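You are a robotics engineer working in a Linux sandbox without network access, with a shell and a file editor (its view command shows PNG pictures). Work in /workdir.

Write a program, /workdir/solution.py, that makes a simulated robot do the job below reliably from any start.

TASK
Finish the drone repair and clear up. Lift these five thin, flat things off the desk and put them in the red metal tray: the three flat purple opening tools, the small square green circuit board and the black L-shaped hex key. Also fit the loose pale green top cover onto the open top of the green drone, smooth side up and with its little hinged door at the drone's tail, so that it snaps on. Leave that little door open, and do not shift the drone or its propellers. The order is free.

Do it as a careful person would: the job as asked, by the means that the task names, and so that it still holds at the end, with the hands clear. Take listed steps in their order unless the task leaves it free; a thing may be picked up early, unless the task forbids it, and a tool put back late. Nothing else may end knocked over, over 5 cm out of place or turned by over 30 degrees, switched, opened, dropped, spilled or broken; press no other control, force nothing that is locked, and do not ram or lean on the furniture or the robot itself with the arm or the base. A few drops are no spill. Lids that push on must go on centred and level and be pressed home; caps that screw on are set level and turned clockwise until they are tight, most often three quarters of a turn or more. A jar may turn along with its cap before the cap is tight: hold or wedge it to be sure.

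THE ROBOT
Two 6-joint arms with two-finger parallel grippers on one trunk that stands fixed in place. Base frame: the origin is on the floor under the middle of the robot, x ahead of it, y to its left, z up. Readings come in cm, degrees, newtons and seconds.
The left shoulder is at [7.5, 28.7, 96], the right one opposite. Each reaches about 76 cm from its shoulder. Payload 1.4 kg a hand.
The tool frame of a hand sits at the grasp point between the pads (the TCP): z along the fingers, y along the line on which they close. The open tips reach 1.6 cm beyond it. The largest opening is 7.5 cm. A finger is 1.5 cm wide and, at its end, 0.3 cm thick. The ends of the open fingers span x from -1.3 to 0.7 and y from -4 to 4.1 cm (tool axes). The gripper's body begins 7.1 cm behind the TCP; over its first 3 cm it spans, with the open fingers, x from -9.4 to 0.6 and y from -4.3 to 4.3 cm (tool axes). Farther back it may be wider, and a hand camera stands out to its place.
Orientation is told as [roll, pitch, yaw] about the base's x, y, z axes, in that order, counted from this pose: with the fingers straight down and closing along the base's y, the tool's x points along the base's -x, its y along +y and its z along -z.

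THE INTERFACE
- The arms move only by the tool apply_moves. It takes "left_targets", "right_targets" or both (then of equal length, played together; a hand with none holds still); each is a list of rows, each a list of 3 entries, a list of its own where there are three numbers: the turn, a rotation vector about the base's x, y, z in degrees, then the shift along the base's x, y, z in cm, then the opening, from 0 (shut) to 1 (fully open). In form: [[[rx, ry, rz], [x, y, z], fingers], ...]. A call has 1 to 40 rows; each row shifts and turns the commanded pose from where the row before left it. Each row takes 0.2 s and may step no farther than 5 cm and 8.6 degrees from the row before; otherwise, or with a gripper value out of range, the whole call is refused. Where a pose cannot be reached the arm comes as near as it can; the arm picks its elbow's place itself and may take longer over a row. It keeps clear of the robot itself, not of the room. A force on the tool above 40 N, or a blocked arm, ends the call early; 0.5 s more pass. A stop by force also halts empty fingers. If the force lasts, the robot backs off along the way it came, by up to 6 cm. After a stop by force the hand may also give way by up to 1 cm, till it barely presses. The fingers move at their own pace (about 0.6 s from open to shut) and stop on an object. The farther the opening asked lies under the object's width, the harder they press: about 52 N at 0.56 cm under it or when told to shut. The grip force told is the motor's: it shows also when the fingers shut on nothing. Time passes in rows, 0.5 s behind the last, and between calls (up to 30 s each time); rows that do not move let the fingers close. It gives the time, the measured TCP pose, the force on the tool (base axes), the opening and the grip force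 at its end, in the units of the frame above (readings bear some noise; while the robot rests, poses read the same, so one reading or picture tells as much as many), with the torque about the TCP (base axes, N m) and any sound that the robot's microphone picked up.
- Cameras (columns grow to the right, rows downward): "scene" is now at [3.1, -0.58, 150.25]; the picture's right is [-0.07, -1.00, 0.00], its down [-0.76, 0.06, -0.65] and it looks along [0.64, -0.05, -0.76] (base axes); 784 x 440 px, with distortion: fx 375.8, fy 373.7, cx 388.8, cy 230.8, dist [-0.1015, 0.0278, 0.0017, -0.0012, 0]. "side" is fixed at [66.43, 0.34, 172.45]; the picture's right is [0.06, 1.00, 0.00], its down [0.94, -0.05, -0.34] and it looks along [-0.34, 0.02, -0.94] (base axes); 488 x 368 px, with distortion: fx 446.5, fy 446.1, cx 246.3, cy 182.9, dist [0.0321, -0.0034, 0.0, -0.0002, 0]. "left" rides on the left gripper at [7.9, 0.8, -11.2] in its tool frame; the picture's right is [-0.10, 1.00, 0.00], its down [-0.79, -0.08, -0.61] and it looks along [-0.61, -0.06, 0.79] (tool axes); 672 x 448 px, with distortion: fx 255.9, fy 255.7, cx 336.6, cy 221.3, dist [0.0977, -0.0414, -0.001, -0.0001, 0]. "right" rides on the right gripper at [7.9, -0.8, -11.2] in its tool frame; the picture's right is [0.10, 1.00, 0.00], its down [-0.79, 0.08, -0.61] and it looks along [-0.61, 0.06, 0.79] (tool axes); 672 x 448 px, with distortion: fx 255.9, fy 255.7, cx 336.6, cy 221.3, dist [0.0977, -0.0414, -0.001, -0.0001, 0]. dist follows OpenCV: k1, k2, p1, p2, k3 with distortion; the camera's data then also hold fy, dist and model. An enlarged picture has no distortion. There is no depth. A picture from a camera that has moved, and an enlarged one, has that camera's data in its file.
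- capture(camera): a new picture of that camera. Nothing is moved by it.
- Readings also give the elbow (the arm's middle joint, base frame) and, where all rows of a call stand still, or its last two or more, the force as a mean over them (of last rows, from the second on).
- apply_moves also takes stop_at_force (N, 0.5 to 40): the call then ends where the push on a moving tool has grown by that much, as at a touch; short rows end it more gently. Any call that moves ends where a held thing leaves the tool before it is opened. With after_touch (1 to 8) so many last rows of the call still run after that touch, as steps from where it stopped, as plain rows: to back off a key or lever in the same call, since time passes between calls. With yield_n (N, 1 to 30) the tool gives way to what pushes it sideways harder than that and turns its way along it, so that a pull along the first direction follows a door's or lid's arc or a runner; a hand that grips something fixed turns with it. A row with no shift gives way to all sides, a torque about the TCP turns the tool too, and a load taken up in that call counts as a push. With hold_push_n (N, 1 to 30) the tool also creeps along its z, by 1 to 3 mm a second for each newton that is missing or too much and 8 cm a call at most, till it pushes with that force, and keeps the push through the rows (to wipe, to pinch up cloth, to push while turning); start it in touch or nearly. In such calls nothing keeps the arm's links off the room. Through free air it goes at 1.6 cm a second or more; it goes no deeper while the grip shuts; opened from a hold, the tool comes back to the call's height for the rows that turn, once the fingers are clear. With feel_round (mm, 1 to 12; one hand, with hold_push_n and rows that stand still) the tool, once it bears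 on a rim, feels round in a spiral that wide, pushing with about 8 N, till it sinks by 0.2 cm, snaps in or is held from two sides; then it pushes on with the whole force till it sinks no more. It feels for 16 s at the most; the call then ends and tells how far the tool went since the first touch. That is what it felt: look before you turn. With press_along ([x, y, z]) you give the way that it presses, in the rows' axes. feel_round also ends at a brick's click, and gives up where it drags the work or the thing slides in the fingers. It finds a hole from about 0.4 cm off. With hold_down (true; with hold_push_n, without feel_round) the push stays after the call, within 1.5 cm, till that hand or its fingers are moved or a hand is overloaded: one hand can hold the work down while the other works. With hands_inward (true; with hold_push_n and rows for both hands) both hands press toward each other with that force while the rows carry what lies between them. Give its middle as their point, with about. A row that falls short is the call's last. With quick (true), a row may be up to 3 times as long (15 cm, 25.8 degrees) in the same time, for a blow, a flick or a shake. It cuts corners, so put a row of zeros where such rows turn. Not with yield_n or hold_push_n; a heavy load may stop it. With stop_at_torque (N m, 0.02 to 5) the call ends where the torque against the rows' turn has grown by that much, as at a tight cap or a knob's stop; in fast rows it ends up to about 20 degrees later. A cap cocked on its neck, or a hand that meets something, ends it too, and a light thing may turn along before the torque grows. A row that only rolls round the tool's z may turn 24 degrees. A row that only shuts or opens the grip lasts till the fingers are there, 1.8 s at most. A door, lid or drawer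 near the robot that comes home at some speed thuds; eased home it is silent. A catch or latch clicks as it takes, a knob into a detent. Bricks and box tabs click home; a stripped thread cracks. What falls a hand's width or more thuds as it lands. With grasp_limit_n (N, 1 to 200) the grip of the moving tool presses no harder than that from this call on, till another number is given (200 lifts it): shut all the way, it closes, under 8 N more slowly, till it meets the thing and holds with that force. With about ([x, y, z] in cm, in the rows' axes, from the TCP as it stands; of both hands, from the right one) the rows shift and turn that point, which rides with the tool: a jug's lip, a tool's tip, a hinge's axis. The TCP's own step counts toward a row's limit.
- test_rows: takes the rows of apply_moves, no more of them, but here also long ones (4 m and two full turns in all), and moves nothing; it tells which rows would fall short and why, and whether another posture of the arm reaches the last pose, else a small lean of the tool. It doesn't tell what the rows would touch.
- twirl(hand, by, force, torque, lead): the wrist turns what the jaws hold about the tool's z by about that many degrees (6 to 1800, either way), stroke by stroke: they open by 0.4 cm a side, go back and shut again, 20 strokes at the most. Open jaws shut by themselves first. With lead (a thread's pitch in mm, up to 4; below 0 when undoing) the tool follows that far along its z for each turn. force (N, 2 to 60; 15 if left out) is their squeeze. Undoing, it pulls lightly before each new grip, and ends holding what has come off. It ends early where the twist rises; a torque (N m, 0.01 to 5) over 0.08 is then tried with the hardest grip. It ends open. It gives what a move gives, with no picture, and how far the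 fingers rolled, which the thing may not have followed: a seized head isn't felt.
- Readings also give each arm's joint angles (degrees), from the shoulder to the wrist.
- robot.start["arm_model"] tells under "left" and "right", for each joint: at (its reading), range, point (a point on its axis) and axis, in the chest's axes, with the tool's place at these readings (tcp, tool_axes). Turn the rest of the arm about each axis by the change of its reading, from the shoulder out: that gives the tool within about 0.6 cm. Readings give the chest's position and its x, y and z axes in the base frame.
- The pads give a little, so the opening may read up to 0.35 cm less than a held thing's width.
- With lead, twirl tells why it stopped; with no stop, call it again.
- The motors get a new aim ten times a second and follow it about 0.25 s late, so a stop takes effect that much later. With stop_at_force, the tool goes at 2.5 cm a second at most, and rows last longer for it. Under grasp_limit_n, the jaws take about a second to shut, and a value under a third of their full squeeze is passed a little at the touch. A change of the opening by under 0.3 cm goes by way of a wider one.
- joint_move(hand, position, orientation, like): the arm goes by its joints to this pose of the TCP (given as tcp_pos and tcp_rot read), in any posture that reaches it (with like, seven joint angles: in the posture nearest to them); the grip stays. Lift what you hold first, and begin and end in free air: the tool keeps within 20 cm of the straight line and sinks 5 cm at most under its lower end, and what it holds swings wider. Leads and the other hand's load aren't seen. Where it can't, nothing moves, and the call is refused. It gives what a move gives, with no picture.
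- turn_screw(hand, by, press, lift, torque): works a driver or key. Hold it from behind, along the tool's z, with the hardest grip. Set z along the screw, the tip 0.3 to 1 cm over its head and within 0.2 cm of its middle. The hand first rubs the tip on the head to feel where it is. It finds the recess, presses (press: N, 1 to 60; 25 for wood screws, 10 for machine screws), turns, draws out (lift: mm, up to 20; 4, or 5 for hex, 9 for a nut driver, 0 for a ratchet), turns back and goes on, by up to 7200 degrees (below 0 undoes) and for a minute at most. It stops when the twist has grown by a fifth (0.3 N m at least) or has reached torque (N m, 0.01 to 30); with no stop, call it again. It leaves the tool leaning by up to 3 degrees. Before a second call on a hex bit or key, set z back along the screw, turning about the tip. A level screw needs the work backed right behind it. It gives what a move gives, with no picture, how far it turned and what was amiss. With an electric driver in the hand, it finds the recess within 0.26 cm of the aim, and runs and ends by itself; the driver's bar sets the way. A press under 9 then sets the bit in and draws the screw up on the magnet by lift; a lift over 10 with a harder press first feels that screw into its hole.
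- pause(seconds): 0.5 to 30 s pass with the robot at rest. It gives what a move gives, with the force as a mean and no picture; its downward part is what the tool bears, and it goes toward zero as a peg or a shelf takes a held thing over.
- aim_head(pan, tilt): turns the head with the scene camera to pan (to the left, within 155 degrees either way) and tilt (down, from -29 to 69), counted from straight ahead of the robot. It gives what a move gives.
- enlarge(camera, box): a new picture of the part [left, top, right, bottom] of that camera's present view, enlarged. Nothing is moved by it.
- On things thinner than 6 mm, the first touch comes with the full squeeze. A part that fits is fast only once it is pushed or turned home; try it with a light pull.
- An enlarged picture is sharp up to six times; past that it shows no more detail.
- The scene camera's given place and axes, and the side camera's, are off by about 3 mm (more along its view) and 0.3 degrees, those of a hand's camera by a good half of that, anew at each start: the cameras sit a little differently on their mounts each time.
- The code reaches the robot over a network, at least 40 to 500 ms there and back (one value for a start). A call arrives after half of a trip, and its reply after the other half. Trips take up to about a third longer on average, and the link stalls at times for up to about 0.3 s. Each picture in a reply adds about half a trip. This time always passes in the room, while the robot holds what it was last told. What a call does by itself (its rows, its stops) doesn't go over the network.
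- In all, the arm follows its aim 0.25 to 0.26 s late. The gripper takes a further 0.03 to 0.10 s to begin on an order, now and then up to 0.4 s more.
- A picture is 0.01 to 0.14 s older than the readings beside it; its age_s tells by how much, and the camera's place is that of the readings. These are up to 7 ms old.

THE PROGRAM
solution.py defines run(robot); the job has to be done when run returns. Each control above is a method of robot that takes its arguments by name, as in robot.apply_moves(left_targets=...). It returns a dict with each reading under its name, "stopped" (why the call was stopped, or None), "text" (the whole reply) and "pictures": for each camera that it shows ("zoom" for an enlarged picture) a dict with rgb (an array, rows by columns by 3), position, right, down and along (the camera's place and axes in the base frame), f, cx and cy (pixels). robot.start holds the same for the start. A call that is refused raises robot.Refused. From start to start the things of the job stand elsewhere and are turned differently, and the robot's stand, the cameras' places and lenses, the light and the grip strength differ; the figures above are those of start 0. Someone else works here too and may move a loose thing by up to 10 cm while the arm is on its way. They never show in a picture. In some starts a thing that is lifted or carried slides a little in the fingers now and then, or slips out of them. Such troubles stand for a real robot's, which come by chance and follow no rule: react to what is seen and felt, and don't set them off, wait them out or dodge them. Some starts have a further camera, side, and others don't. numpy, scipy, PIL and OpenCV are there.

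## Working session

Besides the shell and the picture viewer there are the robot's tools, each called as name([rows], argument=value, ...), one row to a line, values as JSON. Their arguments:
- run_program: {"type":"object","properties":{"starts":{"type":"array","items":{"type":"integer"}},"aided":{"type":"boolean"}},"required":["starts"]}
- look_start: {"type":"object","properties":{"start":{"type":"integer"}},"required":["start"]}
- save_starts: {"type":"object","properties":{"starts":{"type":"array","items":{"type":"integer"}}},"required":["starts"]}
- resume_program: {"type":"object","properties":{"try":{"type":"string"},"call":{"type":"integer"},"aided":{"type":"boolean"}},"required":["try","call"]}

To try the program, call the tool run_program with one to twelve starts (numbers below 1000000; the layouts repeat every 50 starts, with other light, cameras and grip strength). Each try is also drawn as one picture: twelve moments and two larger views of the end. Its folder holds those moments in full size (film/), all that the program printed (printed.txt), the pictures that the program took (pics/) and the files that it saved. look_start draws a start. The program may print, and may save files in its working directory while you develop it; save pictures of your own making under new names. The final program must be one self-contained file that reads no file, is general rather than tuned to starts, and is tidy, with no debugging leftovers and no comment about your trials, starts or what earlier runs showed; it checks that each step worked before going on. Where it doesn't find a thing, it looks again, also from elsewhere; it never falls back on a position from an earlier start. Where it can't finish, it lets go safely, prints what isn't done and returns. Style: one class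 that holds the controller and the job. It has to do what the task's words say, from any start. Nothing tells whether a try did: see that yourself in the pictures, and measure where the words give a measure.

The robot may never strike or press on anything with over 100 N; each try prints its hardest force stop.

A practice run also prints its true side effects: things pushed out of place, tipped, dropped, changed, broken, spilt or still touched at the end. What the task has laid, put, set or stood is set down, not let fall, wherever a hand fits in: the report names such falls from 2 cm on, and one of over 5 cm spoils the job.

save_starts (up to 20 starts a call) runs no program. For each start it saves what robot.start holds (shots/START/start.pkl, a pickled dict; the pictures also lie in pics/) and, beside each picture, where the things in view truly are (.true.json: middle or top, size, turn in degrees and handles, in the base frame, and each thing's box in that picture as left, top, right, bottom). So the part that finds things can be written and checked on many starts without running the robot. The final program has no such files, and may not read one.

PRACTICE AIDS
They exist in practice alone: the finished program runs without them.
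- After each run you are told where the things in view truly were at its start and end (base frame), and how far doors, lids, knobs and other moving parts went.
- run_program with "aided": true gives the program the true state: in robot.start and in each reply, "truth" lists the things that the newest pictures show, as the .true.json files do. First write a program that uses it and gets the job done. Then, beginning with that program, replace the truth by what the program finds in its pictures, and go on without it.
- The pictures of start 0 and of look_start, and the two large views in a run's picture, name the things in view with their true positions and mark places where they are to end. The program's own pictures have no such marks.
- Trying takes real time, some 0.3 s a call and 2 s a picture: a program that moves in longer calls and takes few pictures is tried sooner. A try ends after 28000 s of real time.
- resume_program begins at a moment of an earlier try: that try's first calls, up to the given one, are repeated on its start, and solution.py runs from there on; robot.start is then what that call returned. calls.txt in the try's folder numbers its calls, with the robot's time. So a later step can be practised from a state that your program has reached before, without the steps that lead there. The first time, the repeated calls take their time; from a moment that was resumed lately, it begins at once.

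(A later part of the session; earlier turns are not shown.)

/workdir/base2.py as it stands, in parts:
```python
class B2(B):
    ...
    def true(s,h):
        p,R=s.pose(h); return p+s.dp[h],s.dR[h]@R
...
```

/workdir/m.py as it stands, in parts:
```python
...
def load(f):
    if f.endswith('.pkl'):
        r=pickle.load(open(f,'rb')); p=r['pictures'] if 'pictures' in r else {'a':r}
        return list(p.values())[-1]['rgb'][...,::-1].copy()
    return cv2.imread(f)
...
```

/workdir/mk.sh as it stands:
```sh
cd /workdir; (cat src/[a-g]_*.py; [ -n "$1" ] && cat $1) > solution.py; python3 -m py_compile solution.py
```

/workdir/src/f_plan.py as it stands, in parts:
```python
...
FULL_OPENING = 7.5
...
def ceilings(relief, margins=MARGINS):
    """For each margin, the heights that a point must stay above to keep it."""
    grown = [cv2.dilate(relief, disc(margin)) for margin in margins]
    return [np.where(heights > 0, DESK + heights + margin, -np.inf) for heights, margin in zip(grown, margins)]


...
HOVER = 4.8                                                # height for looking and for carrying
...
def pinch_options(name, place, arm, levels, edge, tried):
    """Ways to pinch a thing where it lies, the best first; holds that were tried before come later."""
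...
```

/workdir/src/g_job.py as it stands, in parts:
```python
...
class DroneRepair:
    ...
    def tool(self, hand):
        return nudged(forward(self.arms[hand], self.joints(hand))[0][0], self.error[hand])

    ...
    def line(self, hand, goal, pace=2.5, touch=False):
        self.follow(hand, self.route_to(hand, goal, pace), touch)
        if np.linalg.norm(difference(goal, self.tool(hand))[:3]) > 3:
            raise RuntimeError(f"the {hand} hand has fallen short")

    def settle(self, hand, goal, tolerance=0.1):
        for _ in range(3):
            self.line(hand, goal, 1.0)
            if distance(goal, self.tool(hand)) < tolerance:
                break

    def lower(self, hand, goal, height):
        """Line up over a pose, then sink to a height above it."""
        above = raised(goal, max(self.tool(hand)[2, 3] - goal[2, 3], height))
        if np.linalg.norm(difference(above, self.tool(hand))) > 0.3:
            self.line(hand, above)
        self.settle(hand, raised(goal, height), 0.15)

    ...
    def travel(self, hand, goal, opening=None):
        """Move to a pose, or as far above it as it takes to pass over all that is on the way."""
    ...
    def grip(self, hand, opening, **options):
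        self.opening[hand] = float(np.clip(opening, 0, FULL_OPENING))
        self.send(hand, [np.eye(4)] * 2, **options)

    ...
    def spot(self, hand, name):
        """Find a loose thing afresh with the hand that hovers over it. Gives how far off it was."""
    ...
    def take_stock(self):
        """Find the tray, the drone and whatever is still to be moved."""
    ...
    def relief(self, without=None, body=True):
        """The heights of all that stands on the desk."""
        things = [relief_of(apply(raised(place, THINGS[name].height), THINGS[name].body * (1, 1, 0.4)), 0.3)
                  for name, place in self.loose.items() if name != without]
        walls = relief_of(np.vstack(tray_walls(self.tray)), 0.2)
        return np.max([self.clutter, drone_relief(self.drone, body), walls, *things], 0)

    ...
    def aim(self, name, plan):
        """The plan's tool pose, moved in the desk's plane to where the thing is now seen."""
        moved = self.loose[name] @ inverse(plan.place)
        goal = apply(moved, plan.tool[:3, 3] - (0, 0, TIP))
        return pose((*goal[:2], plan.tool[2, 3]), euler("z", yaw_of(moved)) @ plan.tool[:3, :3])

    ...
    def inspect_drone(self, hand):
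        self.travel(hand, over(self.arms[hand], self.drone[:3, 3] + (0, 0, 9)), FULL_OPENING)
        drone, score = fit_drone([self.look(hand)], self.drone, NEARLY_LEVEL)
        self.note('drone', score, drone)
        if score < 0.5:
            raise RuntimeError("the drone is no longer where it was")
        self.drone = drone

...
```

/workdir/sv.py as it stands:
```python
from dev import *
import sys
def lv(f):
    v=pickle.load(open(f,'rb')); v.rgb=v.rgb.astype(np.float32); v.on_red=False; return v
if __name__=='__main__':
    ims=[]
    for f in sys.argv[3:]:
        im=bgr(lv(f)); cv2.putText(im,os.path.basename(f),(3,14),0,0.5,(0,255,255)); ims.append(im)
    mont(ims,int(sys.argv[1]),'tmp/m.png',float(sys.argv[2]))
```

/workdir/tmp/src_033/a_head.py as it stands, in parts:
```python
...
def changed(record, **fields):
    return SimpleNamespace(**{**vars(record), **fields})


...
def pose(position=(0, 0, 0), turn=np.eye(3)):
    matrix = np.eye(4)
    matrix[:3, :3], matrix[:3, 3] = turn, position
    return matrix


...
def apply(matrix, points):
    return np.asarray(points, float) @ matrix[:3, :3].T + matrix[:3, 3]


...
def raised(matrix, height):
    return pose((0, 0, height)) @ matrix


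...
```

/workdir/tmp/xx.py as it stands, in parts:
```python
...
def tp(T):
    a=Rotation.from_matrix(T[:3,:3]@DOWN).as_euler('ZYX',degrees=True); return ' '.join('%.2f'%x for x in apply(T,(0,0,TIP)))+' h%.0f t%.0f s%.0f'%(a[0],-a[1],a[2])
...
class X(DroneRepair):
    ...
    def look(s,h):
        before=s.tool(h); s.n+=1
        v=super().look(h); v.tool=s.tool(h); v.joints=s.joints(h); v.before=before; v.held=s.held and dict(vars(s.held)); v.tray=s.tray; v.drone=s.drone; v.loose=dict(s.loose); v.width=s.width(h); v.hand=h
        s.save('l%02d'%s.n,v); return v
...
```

```bash
cd /workdir && grep -n -E "L3[3-9]|L4[0-7]" runs/036_start20/log.txt | cut -c1-200; cat t21.py t22.py; cat x17.py
```

```text
76: 329 L33 hold board 0.74 [0.09 -0.02 -0.01 | -0.5 -0.0 -3.5]
77: 329 L33 tray 0.72 [-0.05 0.16 0.04 | -0.0 -0.1 -0.6]
78: 329 L33 berth 3.05 [58.83 -2.28 77.65 | -180.0 40.0 -120.0]
79: 334 L34 hold board 0.75 [-0.37 0.31 0.06 | 1.8 -0.1 10.4]
80: 334 L34 tray 0.86 [-0.01 0.01 -0.01 | -0.1 -0.1 0.2]
81: 346 L35 in tray board 0.88 [0.29 -0.27 -0.66 | -0.9 9.9 -3.4]
82: 363 L37 drone 0.90 [45.24 16.83 75.02 | 0.1 -0.1 -178.2]
83: 363 L37 plan cover left SLIDE 53.16 31.65 75.00 h92 t-0 s0 by [-6.36  6.36  0.  ]
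84: 374 L38 spot cover 0.82 [52.79 30.41 75.08 | 0.2 0.2 -88.1]
85: 384 L39 spot cover 0.74 [52.79 30.41 75.03 | -0.3 -0.1 -87.9]
86: 399 L39 drag [-6.36  6.36  0.  ] [-5.82  6.65  0.  ] 53.24 31.56 75.25 h92 t-0 s-0 -> 47.63 38.10 75.66 h92 t-5 s-8 lag [-1.78  2.02  2.31  2.1   6.2  -2.65]
87: 404 L40 spot cover 0.99 [47.79 34.67 75.03 | -0.0 0.0 -89.7]
88: 404 L40 plan cover left 48.19 36.20 75.09 h90 t10 s0 op7.2 cost 1.1/3.3 -> 45.92 16.47 78.34 h1 t7 s1
89: 409 L41 spot cover 0.92 [47.80 34.64 75.05 | -0.2 0.2 -89.7]
90: 415 L42 spot cover 0.76 [47.80 34.65 75.03 | -0.1 -0.1 -89.7]
91: 420 L42 touch cover [48.13 35.89 76.94 | 179.7 10.0 -90.1]
92: 422 L42 shut cover 5.34 [48.38 35.90 76.93 | -179.7 10.0 -90.4]
93: 422 L43 hold cover 0.73 [-0.04 -0.05 -0.08 | -0.4 -1.0 1.1]
94: 426 L44 hold cover 0.67 [0.04 -0.01 -0.01 | -0.5 0.0 0.2]
95: 434 L44 EVENT thud, thud, thud, thud None 46.28 16.50 83.01 h1 t8 s-1
96: 434 L45 hold cover 0.73 [0.07 -0.01 -0.04 | 0.1 0.0 0.6]
97: 434 L45 arms 0.00
98: 434 L45 SETBACK the drone is no longer where it was
99: 461 L46 stock tray 0.77 [57.31 -0.46 75.02 | -0.1 0.5 168.5]
100: 461 L46 stock cover 0.90 [47.54 34.72 75.00 | -0.0 -0.0 -91.1]
101: 461 L46 stock wedge 0 None
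102: 485 L47 drone 0.00 [45.24 16.83 75.02 | 0.1 -0.1 -178.2]
103: 485 L47 SETBACK the drone is no longer where it was
104: 492 L47 stock tray 0.77 [57.31 -0.46 75.02 | -0.1 0.5 168.6]
105: 492 L47 stock cover 0.91 [47.54 34.73 75.00 | -0.0 -0.0 -91.1]
106: 492 L47 stock wedge 0 None
# looks with the expected body of the held thing drawn in: t21.py cols k run:n ...
from sv import *
import sys
ims=[];k=float(sys.argv[2])
for a in sys.argv[3:]:
    run,n=a.split(':'); v=lv(f'runs/{run}/l{int(n):02d}.v')
    im=cv2.resize(bgr(255*(v.rgb/255).clip(0,1)**0.7),None,fx=k,fy=k,interpolation=cv2.INTER_CUBIC)
    if v.held: dots(im,v,apply(v.tool@v.held['hold'],THINGS[v.held['name']].body),(0,255,255),k)
    c=project(v,apply(v.tool,(0,0,TIP)))*k; x=int(np.clip(c[0]-190,0,im.shape[1]-380)); y=int(np.clip(c[1]-190,0,im.shape[0]-340))
    im=im[y:y+340,x:x+380].copy(); cv2.putText(im,a,(3,14),0,0.5,(0,255,255)); ims.append(im)
mont(ims,int(sys.argv[1]),'tmp/m.png',1)
# looks with tray and drone drawn where they are believed to be: t22.py cols scale run n...
from sv import *
import sys
ims=[]
for n in sys.argv[4:]:
    v=lv(f'runs/{sys.argv[3]}/l{int(n):02d}.v'); im=bgr(255*(v.rgb/255).clip(0,1)**0.8)
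    dots(im,v,apply(v.tray,trace(TRAY_RIM,0.6)[0]),(255,255,0)); dots(im,v,apply(v.drone,trace(DRONE_RIM+DRONE_ARMS+DRONE_BLADES,0.6)[0]),(0,0,255))
    if v.held: dots(im,v,apply(v.tool@v.held['hold'],THINGS[v.held['name']].body),(0,255,255))
    cv2.putText(im,n,(3,24),0,0.9,(0,255,255),2); ims.append(im)
mont(ims,int(sys.argv[1]),'tmp/m.png',float(sys.argv[2]))


def run(robot):
    s=X(robot); s.take_stock(); name='cover'; hand='left'
    def tr(tag):
        r=robot.capture(camera='scene'); T={x['name']:x for x in r['truth']}
        print(tag,[(n,T[n]['centre'],T[n].get('yaw',T[n].get('now')),T[n].get('tilt')) for n in ('camera drone','battery door','rear right motor') if n in T],tp(s.tool(hand)))
    s.inspect_drone(hand); place=s.loose[name]
    print('pinches',[fmt(o)+' %.1f'%o.cost for o in s.pinches(hand,name,place)[:4]])
    tr('start')
    tool=tool_pose(apply(place,(-3.8,-0.6,1.3)),heading_of(place,0)+180,0)
    plan=SimpleNamespace(tool=tool,place=place)
    s.travel(hand,raised(tool,HOVER),FULL_OPENING); s.spot(hand,name); s.grip(hand,1.5); s.lower(hand,s.aim(name,plan),2); s.spot(hand,name)
    goal=s.aim(name,plan); s.settle(hand,raised(goal,1))
    for d in (0.2,-0.3,-0.8,-1.3):
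        s.line(hand,raised(goal,d),0.5,touch=True); s.look(hand); tr('press %.1f L%d'%(d,s.n))
    for k in range(4):
        s.shove(hand,-place[:3,0]*1.0); s.look(hand); tr('drag L%d'%s.n)
```

View /workdir/runs/036_start20/film.png

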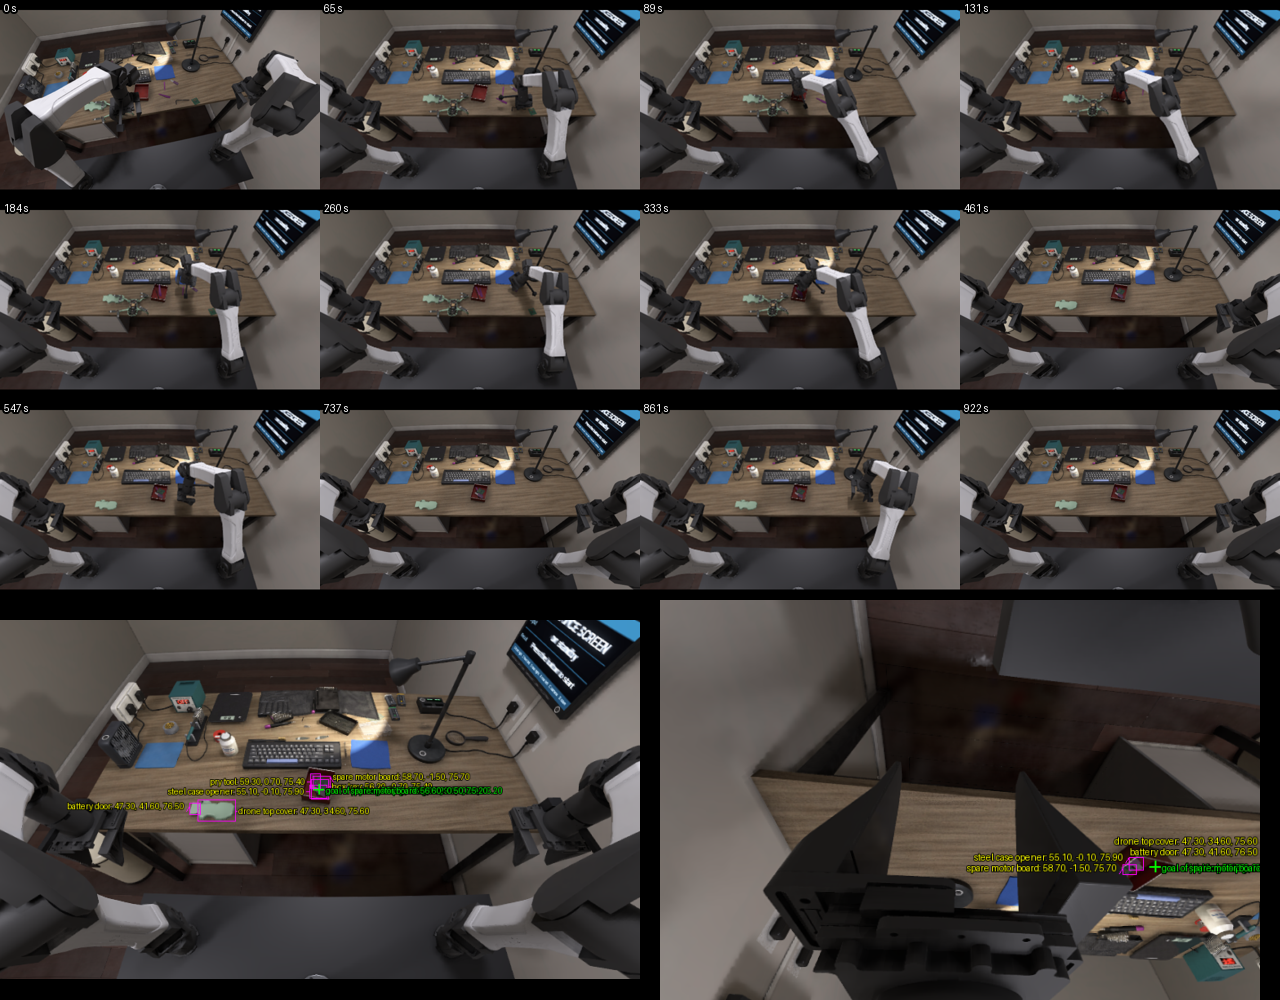

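```bash
cd /workdir && python3 t22.py 3 0.62 036_start20 37 38 39 40 41 42 43 44 45
```

```text
(no output)
```

View /workdir/tmp/m.png

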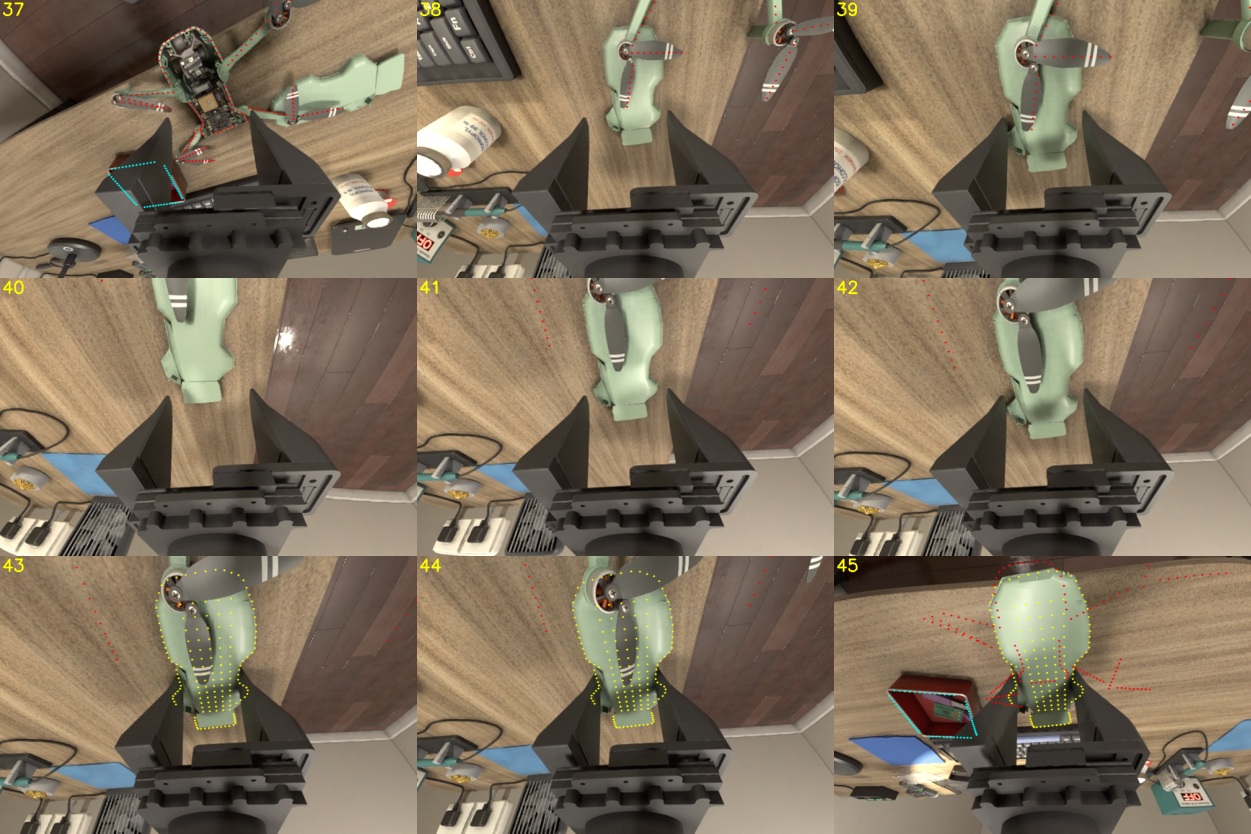

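```bash
cd /workdir; ls runs | tail -30; for d in runs/*start20; do echo $d; head -c 1500 $d/printed.txt; done
```

```text
030_start69
031_start59
031_start66
031_start69
032_start55
032_start59
032_start60
032_start66
032_start69
033_start20
033_start22
033_start23
033_start24
033_start25
033_start26
033_start27
033_start28
034_start20
034_start26
034_start27
034_start28
034_start32
034_start39
035_start20
036_start20
036_start29
036_start30
036_start31
036_start33
036_start39
runs/033_start20
Setback: there is no way to get at the cover
Setback: there is no way to get at the cover
Setback: there is no way to get at the cover
Setback: there is no way to get at the cover
Setback: there is no way to get at the cover
Setback: there is no way to get at the cover
Not done: the cover is not on the drone.
snapped False t 483.4 cpu 161
runs/034_start20
Setback: the cover is no longer where it was
Setback: the drone is no longer where it was
Setback: the cover has not snapped on
Setback: there is no way to get at the cover
Setback: there is no way to get at the cover
Setback: there is no way to get at the cover
Not done: the cover is not on the drone.
snapped False t 1029.5 cpu 204
runs/035_start20
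pinches ['53.15 31.65 75.00 h92 t-0 s0 1.0', '53.14 31.97 75.06 h-88 t10 s-0 1.1', '53.14 31.98 75.06 h92 t10 s0 1.1', '53.13 32.30 75.00 h-88 t-0 s0 1.2']
start [('camera drone', [44.7, 16.6, 77.0], 89.0, 0)] 45.19 17.05 84.15 h-18 t-0 s0
press 0.2 L5 [('camera drone', [44.7, 16.6, 77.0], 89.0, 1), ('battery door', [52.1, 37.4, 76.3], 0.1, None), ('rear right motor', [52.9, 25.8, 77.5], 0.0, None)] 51.96 34.18 76.83 h92 t0 s-0
press -0.3 L6 [('camera drone', [44.7, 16.6, 77.1], 89.0, 1), ('battery door', [52.2, 37.4, 76.2], 0.1, None), ('rear right motor', [52.8, 25.8, 77.7], 0.0, None)] 52.02 34.25 76.80 h92 t0 s-0
press -0.8 L7 [('camera drone', [44.7, 16.6, 77.1], 89.0, 1), ('battery door', [52.2, 37.4, 76.2], 0.1, None), ('rear right motor', [52.9, 25.8, 77.7], 0.0, None)] 52.03 34.22 76.77 h92 t0 s-0
press -1.3 L8 [('camera drone', [44.7, 16.6, 77.1], 89.0, 2), ('battery door', [52.2, 37.3, 76.2], 0.1, None), ('rear right motor', [52.9, 25.8, 77.7], 0.0, None)] 52.04 34.21 76.78 h92 t-0 s-0
drag L9 [('camera drone', [44.7, 16.6, 77.1], 89.0, 2), ('battery door', [52.2, 37.3, 76.2], 0.1, None), ('rear right motor', [52.9, 25.8, 77.7], 0.0, None)] 52.03 34.20 76.76 h91 t-1 s-0
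drag L10 [('camera drone', [44.7, 16.7, 77.2], 89.0, 3), ('battery door', [52.3, 37.4, 76.1], 0.1, None), ('rear right motor', [52.8, 25.8, 77.9], 0.0, None)] 52.07 34.24 76.78 h91 t-3 s-1
drag L11 [('camera drone', [44.5, 16.8, 77.2], 90.0, 3), ('battery door', [52.5, 37.6, 76.0], 0.1, None), ('rearuns/036_start20
Setback: the right arm stopped in row 4 (right hand): the held thing left the tool; the commanded pose is now the measured one
Setback: the drone is no longer where it was
Setback: the drone is no longer where it was
Setback: the wedge is nowhere to be seen
Setback: the drone is no longer where it was
Setback: the drone is no longer where it was
Setback: the drone is no longer where it was
Setback: the drone is no longer where it was
Setback: the wedge is nowhere to be seen
Not done: the wedge is not in the tray.
Not done: the cover is not on the drone.
snapped False t 917.5 cpu 338
```

```bash
cd /workdir && ls shots | head -60 | tr '\n' ' '; python3 - <<'E'
import json,glob
for n in (20,17,24,27,5):
    f=glob.glob(f'shots/{n}/**/*scene.true.json',recursive=True) or glob.glob(f'shots/{n}/*.true.json')
    if not f: print(n,'none'); continue
    T=json.load(open(f[0]))
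    T=T if isinstance(T,list) else T.get('things',T)
    for x in T:
        if any(k in x['name'] for k in ('drone','motor','door','prop')): print(n,x)
E
```

```text
0 1 10 11 12 13 14 15 16 17 18 19 2 20 21 22 23 24 25 26 27 28 29 3 30 31 32 33 34 35 36 37 38 39 4 5 6 7 8 9 20 {'name': 'spare motor board', 'centre': [42.5, -35.8, 75.1], 'size': [4.4, 4.8, 0.3], 'yaw': 103.0, 'tilt': 0, 'foot_top_z': [75.0, 75.3], 'box': [468, 214, 490, 233]}
20 {'name': 'camera drone', 'centre': [44.7, 16.6, 77.0], 'size': [7.1, 14.0, 4.0], 'yaw': 89.0, 'tilt': 0, 'foot_top_z': [75.0, 79.0]}
20 {'name': 'front left motor', 'centre': [40.6, 7.6, 79.5], 'moves': 'turns', 'axis': [0.0, 0.0, 1.0], 'pivot': [40.6, 7.6, 79.8], 'now': -0.0, 'shut_open': [0.0, 360.0]}
20 {'name': 'front left first propeller blade', 'centre': [41.9, 9.4, 80.0], 'moves': 'turns', 'axis': [0.0, 0.0, 1.0], 'pivot': [40.4, 7.1, 80.1], 'now': 0.0, 'shut_open': [0.0, 360.0]}
20 {'name': 'front left second propeller blade', 'centre': [42.0, 10.3, 80.2], 'moves': 'turns', 'axis': [0.0, 0.0, 1.0], 'pivot': [40.2, 8.1, 80.3], 'now': 0.0, 'shut_open': [0.0, 360.0]}
20 {'name': 'front left drone arm', 'centre': [41.1, 8.9, 78.1], 'handles': [[41.0, 8.9, 78.6]], 'moves': 'turns', 'axis': [0.0, 0.0, 1.0], 'pivot': [42.7, 13.4, 78.0], 'now': 0.0, 'shut_open': [0.0, 100.0], 'box': [310, 249, 330, 258]}
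20 {'name': 'drone camera', 'centre': [38.3, 16.2, 77.1], 'moves': 'turns', 'axis': [-0.03, 1.0, 0.0], 'pivot': [38.2, 16.2, 77.1], 'now': 0.0, 'shut_open': [0.0, -85.0]}
20 {'name': 'front right first propeller blade', 'centre': [37.7, 24.6, 80.1], 'moves': 'turns', 'axis': [0.0, 0.0, 1.0], 'pivot': [40.2, 25.0, 80.2], 'now': -0.0, 'shut_open': [0.0, 360.0], 'box': [249, 261, 255, 281]}
20 {'name': 'front right motor', 'centre': [40.2, 25.2, 79.5], 'moves': 'turns', 'axis': [0.0, 0.0, 1.0], 'pivot': [40.2, 25.2, 79.8], 'now': 0.0, 'shut_open': [0.0, 360.0]}
20 {'name': 'front right drone arm', 'centre': [40.8, 23.8, 78.1], 'handles': [[40.8, 23.9, 78.6]], 'moves': 'turns', 'axis': [0.0, 0.0, -1.0], 'pivot': [42.5, 19.4, 78.0], 'now': 0.0, 'shut_open': [0.0, 100.0], 'box': [248, 256, 268, 272]}
20 {'name': 'front right second propeller blade', 'centre': [39.6, 28.3, 80.1], 'moves': 'turns', 'axis': [0.0, 0.0, 1.0], 'pivot': [39.6, 25.7, 80.2], 'now': -0.0, 'shut_open': [0.0, 360.0], 'box': [227, 264, 249, 270]}
17 {'name': 'spare motor board', 'centre': [49.5, -32.7, 75.1], 'size': [4.4, 4.8, 0.3], 'yaw': -149.0, 'tilt': 0, 'foot_top_z': [75.0, 75.3], 'box': [564, 215, 591, 237]}
17 {'name': 'camera drone', 'centre': [39.2, 9.5, 77.0], 'size': [7.1, 14.0, 4.0], 'yaw': -176.0, 'tilt': 0, 'foot_top_z': [75.0, 79.0], 'box': [350, 220, 417, 245]}
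17 {'name': 'front right second propeller blade', 'centre': [28.0, 3.4, 80.1], 'moves': 'turns', 'axis': [0.0, 0.0, 1.0], 'pivot': [30.6, 3.6, 80.2], 'now': -0.0, 'shut_open': [0.0, 360.0], 'box': [400, 265, 409, 292]}
17 {'name': 'front right first propeller blade', 'centre': [31.8, 1.8, 80.1], 'moves': 'turns', 'axis': [0.0, 0.0, 1.0], 'pivot': [31.3, 4.3, 80.2], 'now': -0.0, 'shut_open': [0.0, 360.0], 'box': [401, 260, 428, 265]}
17 {'name': 'front right motor', 'centre': [31.0, 4.2, 79.5], 'moves': 'turns', 'axis': [0.0, 0.0, 1.0], 'pivot': [31.0, 4.2, 79.8], 'now': 0.0, 'shut_open': [0.0, 360.0]}
17 {'name': 'front right drone arm', 'centre': [32.4, 4.9, 78.1], 'handles': [[32.3, 4.9, 78.6]], 'moves': 'turns', 'axis': [0.0, 0.0, -1.0], 'pivot': [36.7, 7.1, 78.0], 'now': 0.0, 'shut_open': [0.0, 100.0], 'box': [391, 238, 404, 274]}
17 {'name': 'rear right first propeller blade', 'centre': [29.5, 14.1, 78.0], 'moves': 'turns', 'axis': [0.0, 0.0, 1.0], 'pivot': [29.4, 16.9, 78.1], 'now': 0.0, 'shut_open': [0.0, 360.0], 'box': [336, 262, 364, 271]}
17 {'name': 'rear right second propeller blade', 'centre': [26.0, 16.7, 78.0], 'moves': 'turns', 'axis': [0.0, 0.0, 1.0], 'pivot': [28.6, 16.4, 78.1], 'now': -0.0, 'shut_open': [0.0, 360.0], 'box': [328, 266, 341, 293]}
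17 {'name': 'rear right motor', 'centre': [29.3, 16.8, 77.4], 'moves': 'turns', 'axis': [0.0, 0.0, 1.0], 'pivot': [29.3, 16.8, 77.7], 'now': 0.0, 'shut_open': [0.0, 360.0]}
17 {'name': 'rear right drone arm', 'centre': [31.5, 15.8, 76.5], 'handles': [[30.5, 16.4, 76.5]], 'moves': 'turns', 'axis': [0.0, 0.0, 1.0], 'pivot': [36.0, 13.6, 76.4], 'now': 0.0, 'shut_open': [0.0, 100.0], 'box': [334, 243, 364, 272]}
17 {'name': 'drone camera', 'centre': [40.2, 3.1, 77.1], 'moves': 'turns', 'axis': [-0.99, -0.12, 0.0], 'pivot': [40.2, 3.1, 77.1], 'now': 0.0, 'shut_open': [0.0, -85.0], 'box': [410, 226, 418, 236]}
24 {'name': 'spare motor board', 'centre': [49.7, -37.8, 75.1], 'size': [4.4, 4.8, 0.3], 'yaw': -139.0, 'tilt': 0, 'foot_top_z': [75.0, 75.3], 'box': [472, 134, 488, 155]}
24 {'name': 'camera drone', 'centre': [48.4, 8.1, 77.0], 'size': [7.1, 14.0, 4.0], 'yaw': -72.0, 'tilt': 0, 'foot_top_z': [75.0, 79.0], 'box': [266, 207, 300, 233]}
24 {'name': 'chipped propeller blade', 'centre': [36.9, 10.6, 78.1], 'moves': 'turns', 'axis': [0.0, 0.0, 1.0], 'pivot': [37.1, 13.2, 78.1], 'now': -0.1, 'shut_open': [0.0, 360.0], 'box': [268, 245, 281, 249]}
24 {'name': 'rear left first propeller blade', 'centre': [38.7, 11.4, 78.0], 'moves': 'turns', 'axis': [0.0, 0.0, 1.0], 'pivot': [37.6, 14.1, 78.1], 'now': 0.0, 'shut_open': [0.0, 360.0], 'box': [246, 233, 273, 254]}
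24 {'name': 'rear left motor', 'centre': [37.1, 13.6, 77.4], 'moves': 'turns', 'axis': [0.0, 0.0, 1.0], 'pivot': [37.1, 13.6, 77.7], 'now': 0.0, 'shut_open': [0.0, 360.0]}
24 {'name': 'rear left drone arm', 'centre': [39.0, 12.2, 76.5], 'handles': [[38.1, 13.0, 76.5]], 'moves': 'turns', 'axis': [0.0, 0.0, -1.0], 'pivot': [42.9, 9.3, 76.4], 'now': 0.0, 'shut_open': [0.0, 100.0], 'box': [247, 223, 270, 260]}
24 {'name': 'rear right motor', 'centre': [43.7, -3.3, 77.4], 'moves': 'turns', 'axis': [0.0, 0.0, 1.0], 'pivot': [43.7, -3.3, 77.7], 'now': 2.8, 'shut_open': [0.0, 360.0], 'box': [325, 197, 334, 206]}
24 {'name': 'rear right drone arm', 'centre': [44.1, -0.9, 76.5], 'handles': [[43.8, -2.0, 76.5]], 'moves': 'turns', 'axis': [0.0, 0.0, 1.0], 'pivot': [45.1, 4.0, 76.4], 'now': 0.0, 'shut_open': [0.0, 100.0], 'box': [299, 198, 335, 210]}
24 {'name': 'rear right first propeller blade', 'centre': [46.2, -2.4, 78.0], 'moves': 'turns', 'axis': [0.0, 0.0, 1.0], 'pivot': [43.6, -3.2, 78.1], 'now': -1.3, 'shut_open': [0.0, 360.0], 'box': [315, 180, 330, 202]}
24 {'name': 'rear right second propeller blade', 'centre': [44.7, -6.5, 78.0], 'moves': 'turns', 'axis': [0.0, 0.0, 1.0], 'pivot': [44.3, -3.8, 78.1], 'now': -0.6, 'shut_open': [0.0, 360.0], 'box': [329, 185, 355, 198]}
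24 {'name': 'front left second propeller blade', 'centre': [48.8, 14.9, 80.2], 'moves': 'turns', 'axis': [0.0, 0.0, 1.0], 'pivot': [49.8, 17.6, 80.3], 'now': 0.0, 'shut_open': [0.0, 360.0]}
27 {'name': 'spare motor board', 'centre': [44.3, -32.7, 75.1], 'size': [4.4, 4.8, 0.3], 'yaw': -97.0, 'tilt': 0, 'foot_top_z': [75.0, 75.3], 'box': [451, 258, 463, 276]}
27 {'name': 'camera drone', 'centre': [52.6, 8.1, 77.0], 'size': [7.1, 14.0, 4.0], 'yaw': -30.0, 'tilt': 0, 'foot_top_z': [75.0, 79.0], 'box': [277, 267, 318, 296]}
27 {'name': 'rear left motor', 'centre': [40.5, 4.7, 77.4], 'moves': 'turns', 'axis': [0.0, 0.0, 1.0], 'pivot': [40.5, 4.7, 77.7], 'now': 0.0, 'shut_open': [0.0, 360.0]}
27 {'name': 'rear left first propeller blade', 'centre': [43.2, 4.2, 78.0], 'moves': 'turns', 'axis': [0.0, 0.0, 1.0], 'pivot': [40.6, 5.4, 78.1], 'now': 0.0, 'shut_open': [0.0, 360.0], 'box': [304, 294, 313, 317]}
27 {'name': 'chipped propeller blade', 'centre': [42.4, 2.4, 78.1], 'moves': 'turns', 'axis': [0.0, 0.0, 1.0], 'pivot': [40.8, 4.4, 78.1], 'now': -0.0, 'shut_open': [0.0, 360.0], 'box': [308, 295, 325, 316]}
27 {'name': 'rear left drone arm', 'centre': [42.9, 4.9, 76.5], 'handles': [[41.7, 4.9, 76.5]], 'moves': 'turns', 'axis': [0.0, 0.0, -1.0], 'pivot': [47.7, 5.4, 76.4], 'now': 0.0, 'shut_open': [0.0, 100.0], 'box': [300, 293, 314, 322]}
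27 {'name': 'front left first propeller blade', 'centre': [47.7, 14.1, 80.0], 'moves': 'turns', 'axis': [0.0, 0.0, 1.0], 'pivot': [46.4, 16.4, 80.1], 'now': 0.0, 'shut_open': [0.0, 360.0]}
27 {'name': 'front left second propeller blade', 'centre': [48.5, 13.5, 80.2], 'moves': 'turns', 'axis': [0.0, 0.0, 1.0], 'pivot': [47.4, 16.2, 80.3], 'now': 0.0, 'shut_open': [0.0, 360.0]}
27 {'name': 'front left motor', 'centre': [46.7, 16.1, 79.5], 'moves': 'turns', 'axis': [0.0, 0.0, 1.0], 'pivot': [46.7, 16.1, 79.8], 'now': -0.0, 'shut_open': [0.0, 360.0]}
27 {'name': 'front left drone arm', 'centre': [47.7, 15.0, 78.1], 'handles': [[47.7, 15.1, 78.6]], 'moves': 'turns', 'axis': [0.0, 0.0, 1.0], 'pivot': [50.8, 11.4, 78.0], 'now': 0.0, 'shut_open': [0.0, 100.0], 'box': [252, 298, 263, 315]}
27 {'name': 'drone camera', 'centre': [55.4, 13.9, 77.1], 'moves': 'turns', 'axis': [0.89, -0.46, 0.0], 'pivot': [55.4, 14.0, 77.1], 'now': 0.0, 'shut_open': [0.0, -85.0]}
5 {'name': 'spare motor board', 'centre': [56.6, -32.3, 75.1], 'size': [4.4, 4.8, 0.3], 'yaw': -74.0, 'tilt': 0, 'foot_top_z': [75.0, 75.3]}
5 {'name': 'camera drone', 'centre': [44.1, 14.6, 77.0], 'size': [7.1, 14.0, 4.0], 'yaw': -11.0, 'tilt': 0, 'foot_top_z': [75.0, 79.0], 'box': [248, 189, 316, 215]}
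5 {'name': 'rear left motor', 'centre': [33.7, 7.6, 77.4], 'moves': 'turns', 'axis': [0.0, 0.0, 1.0], 'pivot': [33.7, 7.6, 77.7], 'now': 0.0, 'shut_open': [0.0, 360.0], 'box': [315, 234, 324, 241]}
5 {'name': 'chipped propeller blade', 'centre': [36.2, 6.0, 78.1], 'moves': 'turns', 'axis': [0.0, 0.0, 1.0], 'pivot': [34.0, 7.4, 78.1], 'now': -0.0, 'shut_open': [0.0, 360.0], 'box': [317, 212, 330, 235]}
5 {'name': 'rear left first propeller blade', 'centre': [36.4, 7.9, 78.0], 'moves': 'turns', 'axis': [0.0, 0.0, 1.0], 'pivot': [33.5, 8.3, 78.1], 'now': 0.0, 'shut_open': [0.0, 360.0], 'box': [312, 213, 319, 238]}
5 {'name': 'rear left drone arm', 'centre': [35.8, 8.5, 76.5], 'handles': [[34.7, 8.2, 76.5]], 'moves': 'turns', 'axis': [0.0, 0.0, -1.0], 'pivot': [40.2, 10.5, 76.4], 'now': 0.0, 'shut_open': [0.0, 100.0], 'box': [301, 213, 324, 243]}
5 {'name': 'front left first propeller blade', 'centre': [37.4, 18.7, 80.0], 'moves': 'turns', 'axis': [0.0, 0.0, 1.0], 'pivot': [35.5, 20.6, 80.1], 'now': 0.0, 'shut_open': [0.0, 360.0], 'box': [251, 224, 263, 236]}
5 {'name': 'front left second propeller blade', 'centre': [38.4, 18.5, 80.2], 'moves': 'turns', 'axis': [0.0, 0.0, 1.0], 'pivot': [36.5, 20.6, 80.3], 'now': 0.0, 'shut_open': [0.0, 360.0], 'box': [250, 220, 262, 232]}
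5 {'name': 'front left motor', 'centre': [35.9, 20.3, 79.5], 'moves': 'turns', 'axis': [0.0, 0.0, 1.0], 'pivot': [35.9, 20.3, 79.8], 'now': -0.0, 'shut_open': [0.0, 360.0], 'box': [250, 231, 259, 238]}
5 {'name': 'front left drone arm', 'centre': [37.1, 19.6, 78.1], 'handles': [[37.1, 19.7, 78.6]], 'moves': 'turns', 'axis': [0.0, 0.0, 1.0], 'pivot': [41.3, 17.2, 78.0], 'now': 0.0, 'shut_open': [0.0, 100.0], 'box': [250, 224, 264, 247]}
5 {'name': 'drone camera', 'centre': [44.8, 21.0, 77.1], 'moves': 'turns', 'axis': [0.99, -0.15, 0.0], 'pivot': [44.8, 21.1, 77.1], 'now': 0.0, 'shut_open': [0.0, -85.0]}
```

```bash
cd /workdir && cat > x18.py <<'E'


def run(robot):
    s=X(robot); s.take_stock(); name='cover'; hand='left'
    def tr(tag):
        r=robot.capture(camera='scene'); T={x['name']:x for x in r['truth']}
        r=robot.capture(camera='left'); T.update({x['name']:x for x in r['truth']})
        print(tag,[(n[:12],T[n]['centre'],T[n].get('yaw',T[n].get('now')),T[n].get('tilt')) for n in ('camera drone','drone top cover','rear right motor') if n in T],tp(s.tool(hand)))
    s.inspect_drone(hand); place=s.loose[name]
    o=pinch_options(name,place,s.arms[hand],ceilings(s.relief(name)),s.edge,[])[0]
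    plan=changed(o,place=place)
    tr('start')
    s.travel(hand,raised(o.tool,HOVER),FULL_OPENING); s.spot(hand,name); s.grip(hand,o.opening); s.lower(hand,s.aim(name,plan),2); s.spot(hand,name)
    goal=s.aim(name,plan); s.settle(hand,raised(goal,1))
    s.line(hand,raised(goal,-0.1),0.5,touch=True); tr('down')
    s.grip(hand,5.7); tr('caged')
    d=apply(s.drone,(-8.32,-9.17,0))-apply(s.drone,(4.4,9,0)); d/=np.linalg.norm(d); print(d)
    for k in range(1,6):
        s.line(hand,pose(d*1.2*k)@raised(goal,-0.1),0.5,touch=True); s.look(hand); tr('drag L%d'%s.n)
E
cat xdbg.py x18.py > tmp/xx.py; sh mk.sh tmp/xx.py
```

```text
(no output)
```

run_program(starts=[20], aided=true)

```text
start 20: the program ran to its end; ended at 94 s after 54 calls; force stops 0; side effects: drone cover is still touched; picture: runs/037_start20/film.png
truly, at the start (base frame, cm): hex key middle [43.6, -26.7, 75.2], turned 79.0 degrees; red battery tray top [56.4, -0.6, 75.2], turned 78.0 degrees; wide opening wedge middle [51.0, -15.6, 75.2], turned -28.0 degrees; pry tool middle [59.7, -17.8, 75.2], turned -106.0 degrees; steel case opener middle [61.8, -25.9, 75.2], turned 134.0 degrees; spare motor board middle [42.5, -35.8, 75.1], turned 103.0 degrees; camera drone middle [44.7, 16.6, 77.0], turned 89.0 degrees; front left motor middle [40.6, 7.6, 79.5], turned to -0.0 degrees (shut 0.0, open 360.0); front left first propeller blade middle [41.9, 9.4, 80.0], turned to 0.0 degrees (shut 0.0, open 360.0); front left second propeller blade middle [42.0, 10.3, 80.2], turned to 0.0 degrees (shut 0.0, open 360.0); front left drone arm middle [41.1, 8.9, 78.1], turned to 0.0 degrees (shut 0.0, open 100.0); drone camera middle [38.3, 16.2, 77.1], turned to 0.0 degrees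 (shut 0.0, open -85.0); front right first propeller blade middle [37.7, 24.6, 80.1], turned to -0.0 degrees (shut 0.0, open 360.0); front right motor middle [40.2, 25.2, 79.5], turned to 0.0 degrees (shut 0.0, open 360.0); front right drone arm middle [40.8, 23.8, 78.1], turned to 0.0 degrees (shut 0.0, open 100.0); front right second propeller blade middle [39.6, 28.3, 80.1], turned to -0.0 degrees (shut 0.0, open 360.0)
truly, at the end (base frame, cm): hex key middle [43.6, -26.7, 75.2], turned 79.0 degrees; red battery tray top [56.4, -0.6, 75.2], turned 78.0 degrees; wide opening wedge middle [51.0, -15.6, 75.2], turned -28.0 degrees; pry tool middle [59.7, -17.8, 75.2], turned -106.0 degrees; steel case opener middle [61.8, -25.9, 75.2], turned 134.0 degrees; spare motor board middle [42.5, -35.8, 75.1], turned 103.0 degrees; camera drone middle [44.7, 16.6, 77.0], turned 89.0 degrees; drone top cover middle [55.8, 34.6, 75.7], turned 177.0 degrees; battery door middle [55.9, 41.6, 76.2], turned to 0.1 degrees (shut 75.0, open 0.0); rear right second propeller blade middle [53.1, 29.2, 78.0], turned to -0.0 degrees (shut 0.0, open 360.0); screw of the rear right second propeller blade middle [52.5, 26.5, 78.1], turned 86.0 degrees; rear right motor middle [52.9, 25.8, 77.4], turned to 0.0 degrees (shut 0.0, open 360.0); screw of the rear right first propeller blade middle [52.9, 25.7, 78.1], turned 86.0 degrees; rear right first propeller blade middle [50.2, 25.9, 78.0], turned to 0.0 degrees (shut 0.0, open 360.0); rear right drone arm middle [51.6, 23.7, 76.5], turned to 0.0 degrees (shut 0.0, open 100.0); ctrl key middle [68.0, 25.1, 77.0], slid to -0.0 (shut 0.0, open 0.3)
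truly, parts that move: front left motor turns from 0 (shut) to 360 (open) degrees: -0 at the start, -0 to -0 on the way, -0 at the end; front left first propeller blade turns from 0 (shut) to 360 (open) degrees: 0 at the start, 0 to 0 on the way, 0 at the end; front left second propeller blade turns from 0 (shut) to 360 (open) degrees: 0 at the start, 0 to 0 on the way, 0 at the end; front left drone arm turns from 0 (shut) to 100 (open) degrees: 0 at the start, 0 to 0 on the way, 0 at the end; drone camera turns from 0 (shut) to -85 (open) degrees: 0 at the start, 0 to 0 on the way, 0 at the end; front right first propeller blade turns from 0 (shut) to 360 (open) degrees: -0 at the start, -0 to -0 on the way, -0 at the end; front right motor turns from 0 (shut) to 360 (open) degrees: 0 at the start, 0 to 0 on the way, 0 at the end; front right drone arm turns from 0 (shut) to 100 (open) degrees: 0 at the start, 0 to 0 on the way, 0 at the end
start [('camera drone', [44.7, 16.6, 77.0], 89.0, 0)] 45.15 16.96 84.24 h-18 t-0 s0
down [('camera drone', [44.7, 16.6, 77.0], 89.0, 0), ('drone top co', [52.4, 30.4, 75.6], 180.0, 3), ('rear right m', [52.9, 25.8, 77.4], 0.0, None)] 53.29 31.54 75.24 h92 t0 s-0
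caged [('camera drone', [44.7, 16.6, 77.0], 89.0, 0), ('drone top co', [52.5, 30.4, 75.6], -180.0, 3), ('rear right m', [52.9, 25.8, 77.4], 0.0, None)] 53.26 31.53 75.25 h92 t0 s-0
[ 0.55  0.84 -0.  ]
drag L5 [('camera drone', [44.7, 16.6, 77.0], 89.0, 0), ('drone top co', [53.2, 30.6, 75.6], 180.0, 2), ('rear right m', [52.9, 25.8, 77.4], 0.0, None)] 54.00 32.11 75.41 h92 t-0 s-0
drag L6 [('camera drone', [44.7, 16.6, 77.0], 89.0, 0), ('drone top co', [53.8, 31.5, 75.7], 177.0, 2), ('rear right m', [52.9, 25.8, 77.4], 0.0, None)] 54.68 33.27 75.47 h92 t-0 s-0
drag L7 [('camera drone', [44.7, 16.6, 77.0], 89.0, 0), ('drone top co', [54.4, 32.5, 75.7], 177.0, 1), ('rear right m', [52.9, 25.8, 77.5], 0.0, None)] 55.31 34.28 75.47 h92 t-0 s-1
drag L8 [('camera drone', [44.7, 16.6, 77.0], 89.0, 0), ('drone top co', [55.1, 33.6, 75.7], 178.0, 0), ('rear right m', [52.9, 25.8, 77.4], 0.0, None)] 56.00 35.38 75.46 h92 t-0 s-1
drag L9 [('camera drone', [44.7, 16.6, 77.0], 89.0, 0), ('drone top co', [55.8, 34.6, 75.7], 177.0, 0), ('rear right m', [52.9, 25.8, 77.4], 0.0, None)] 56.71 36.36 75.43 h92 t-0 s-1
```

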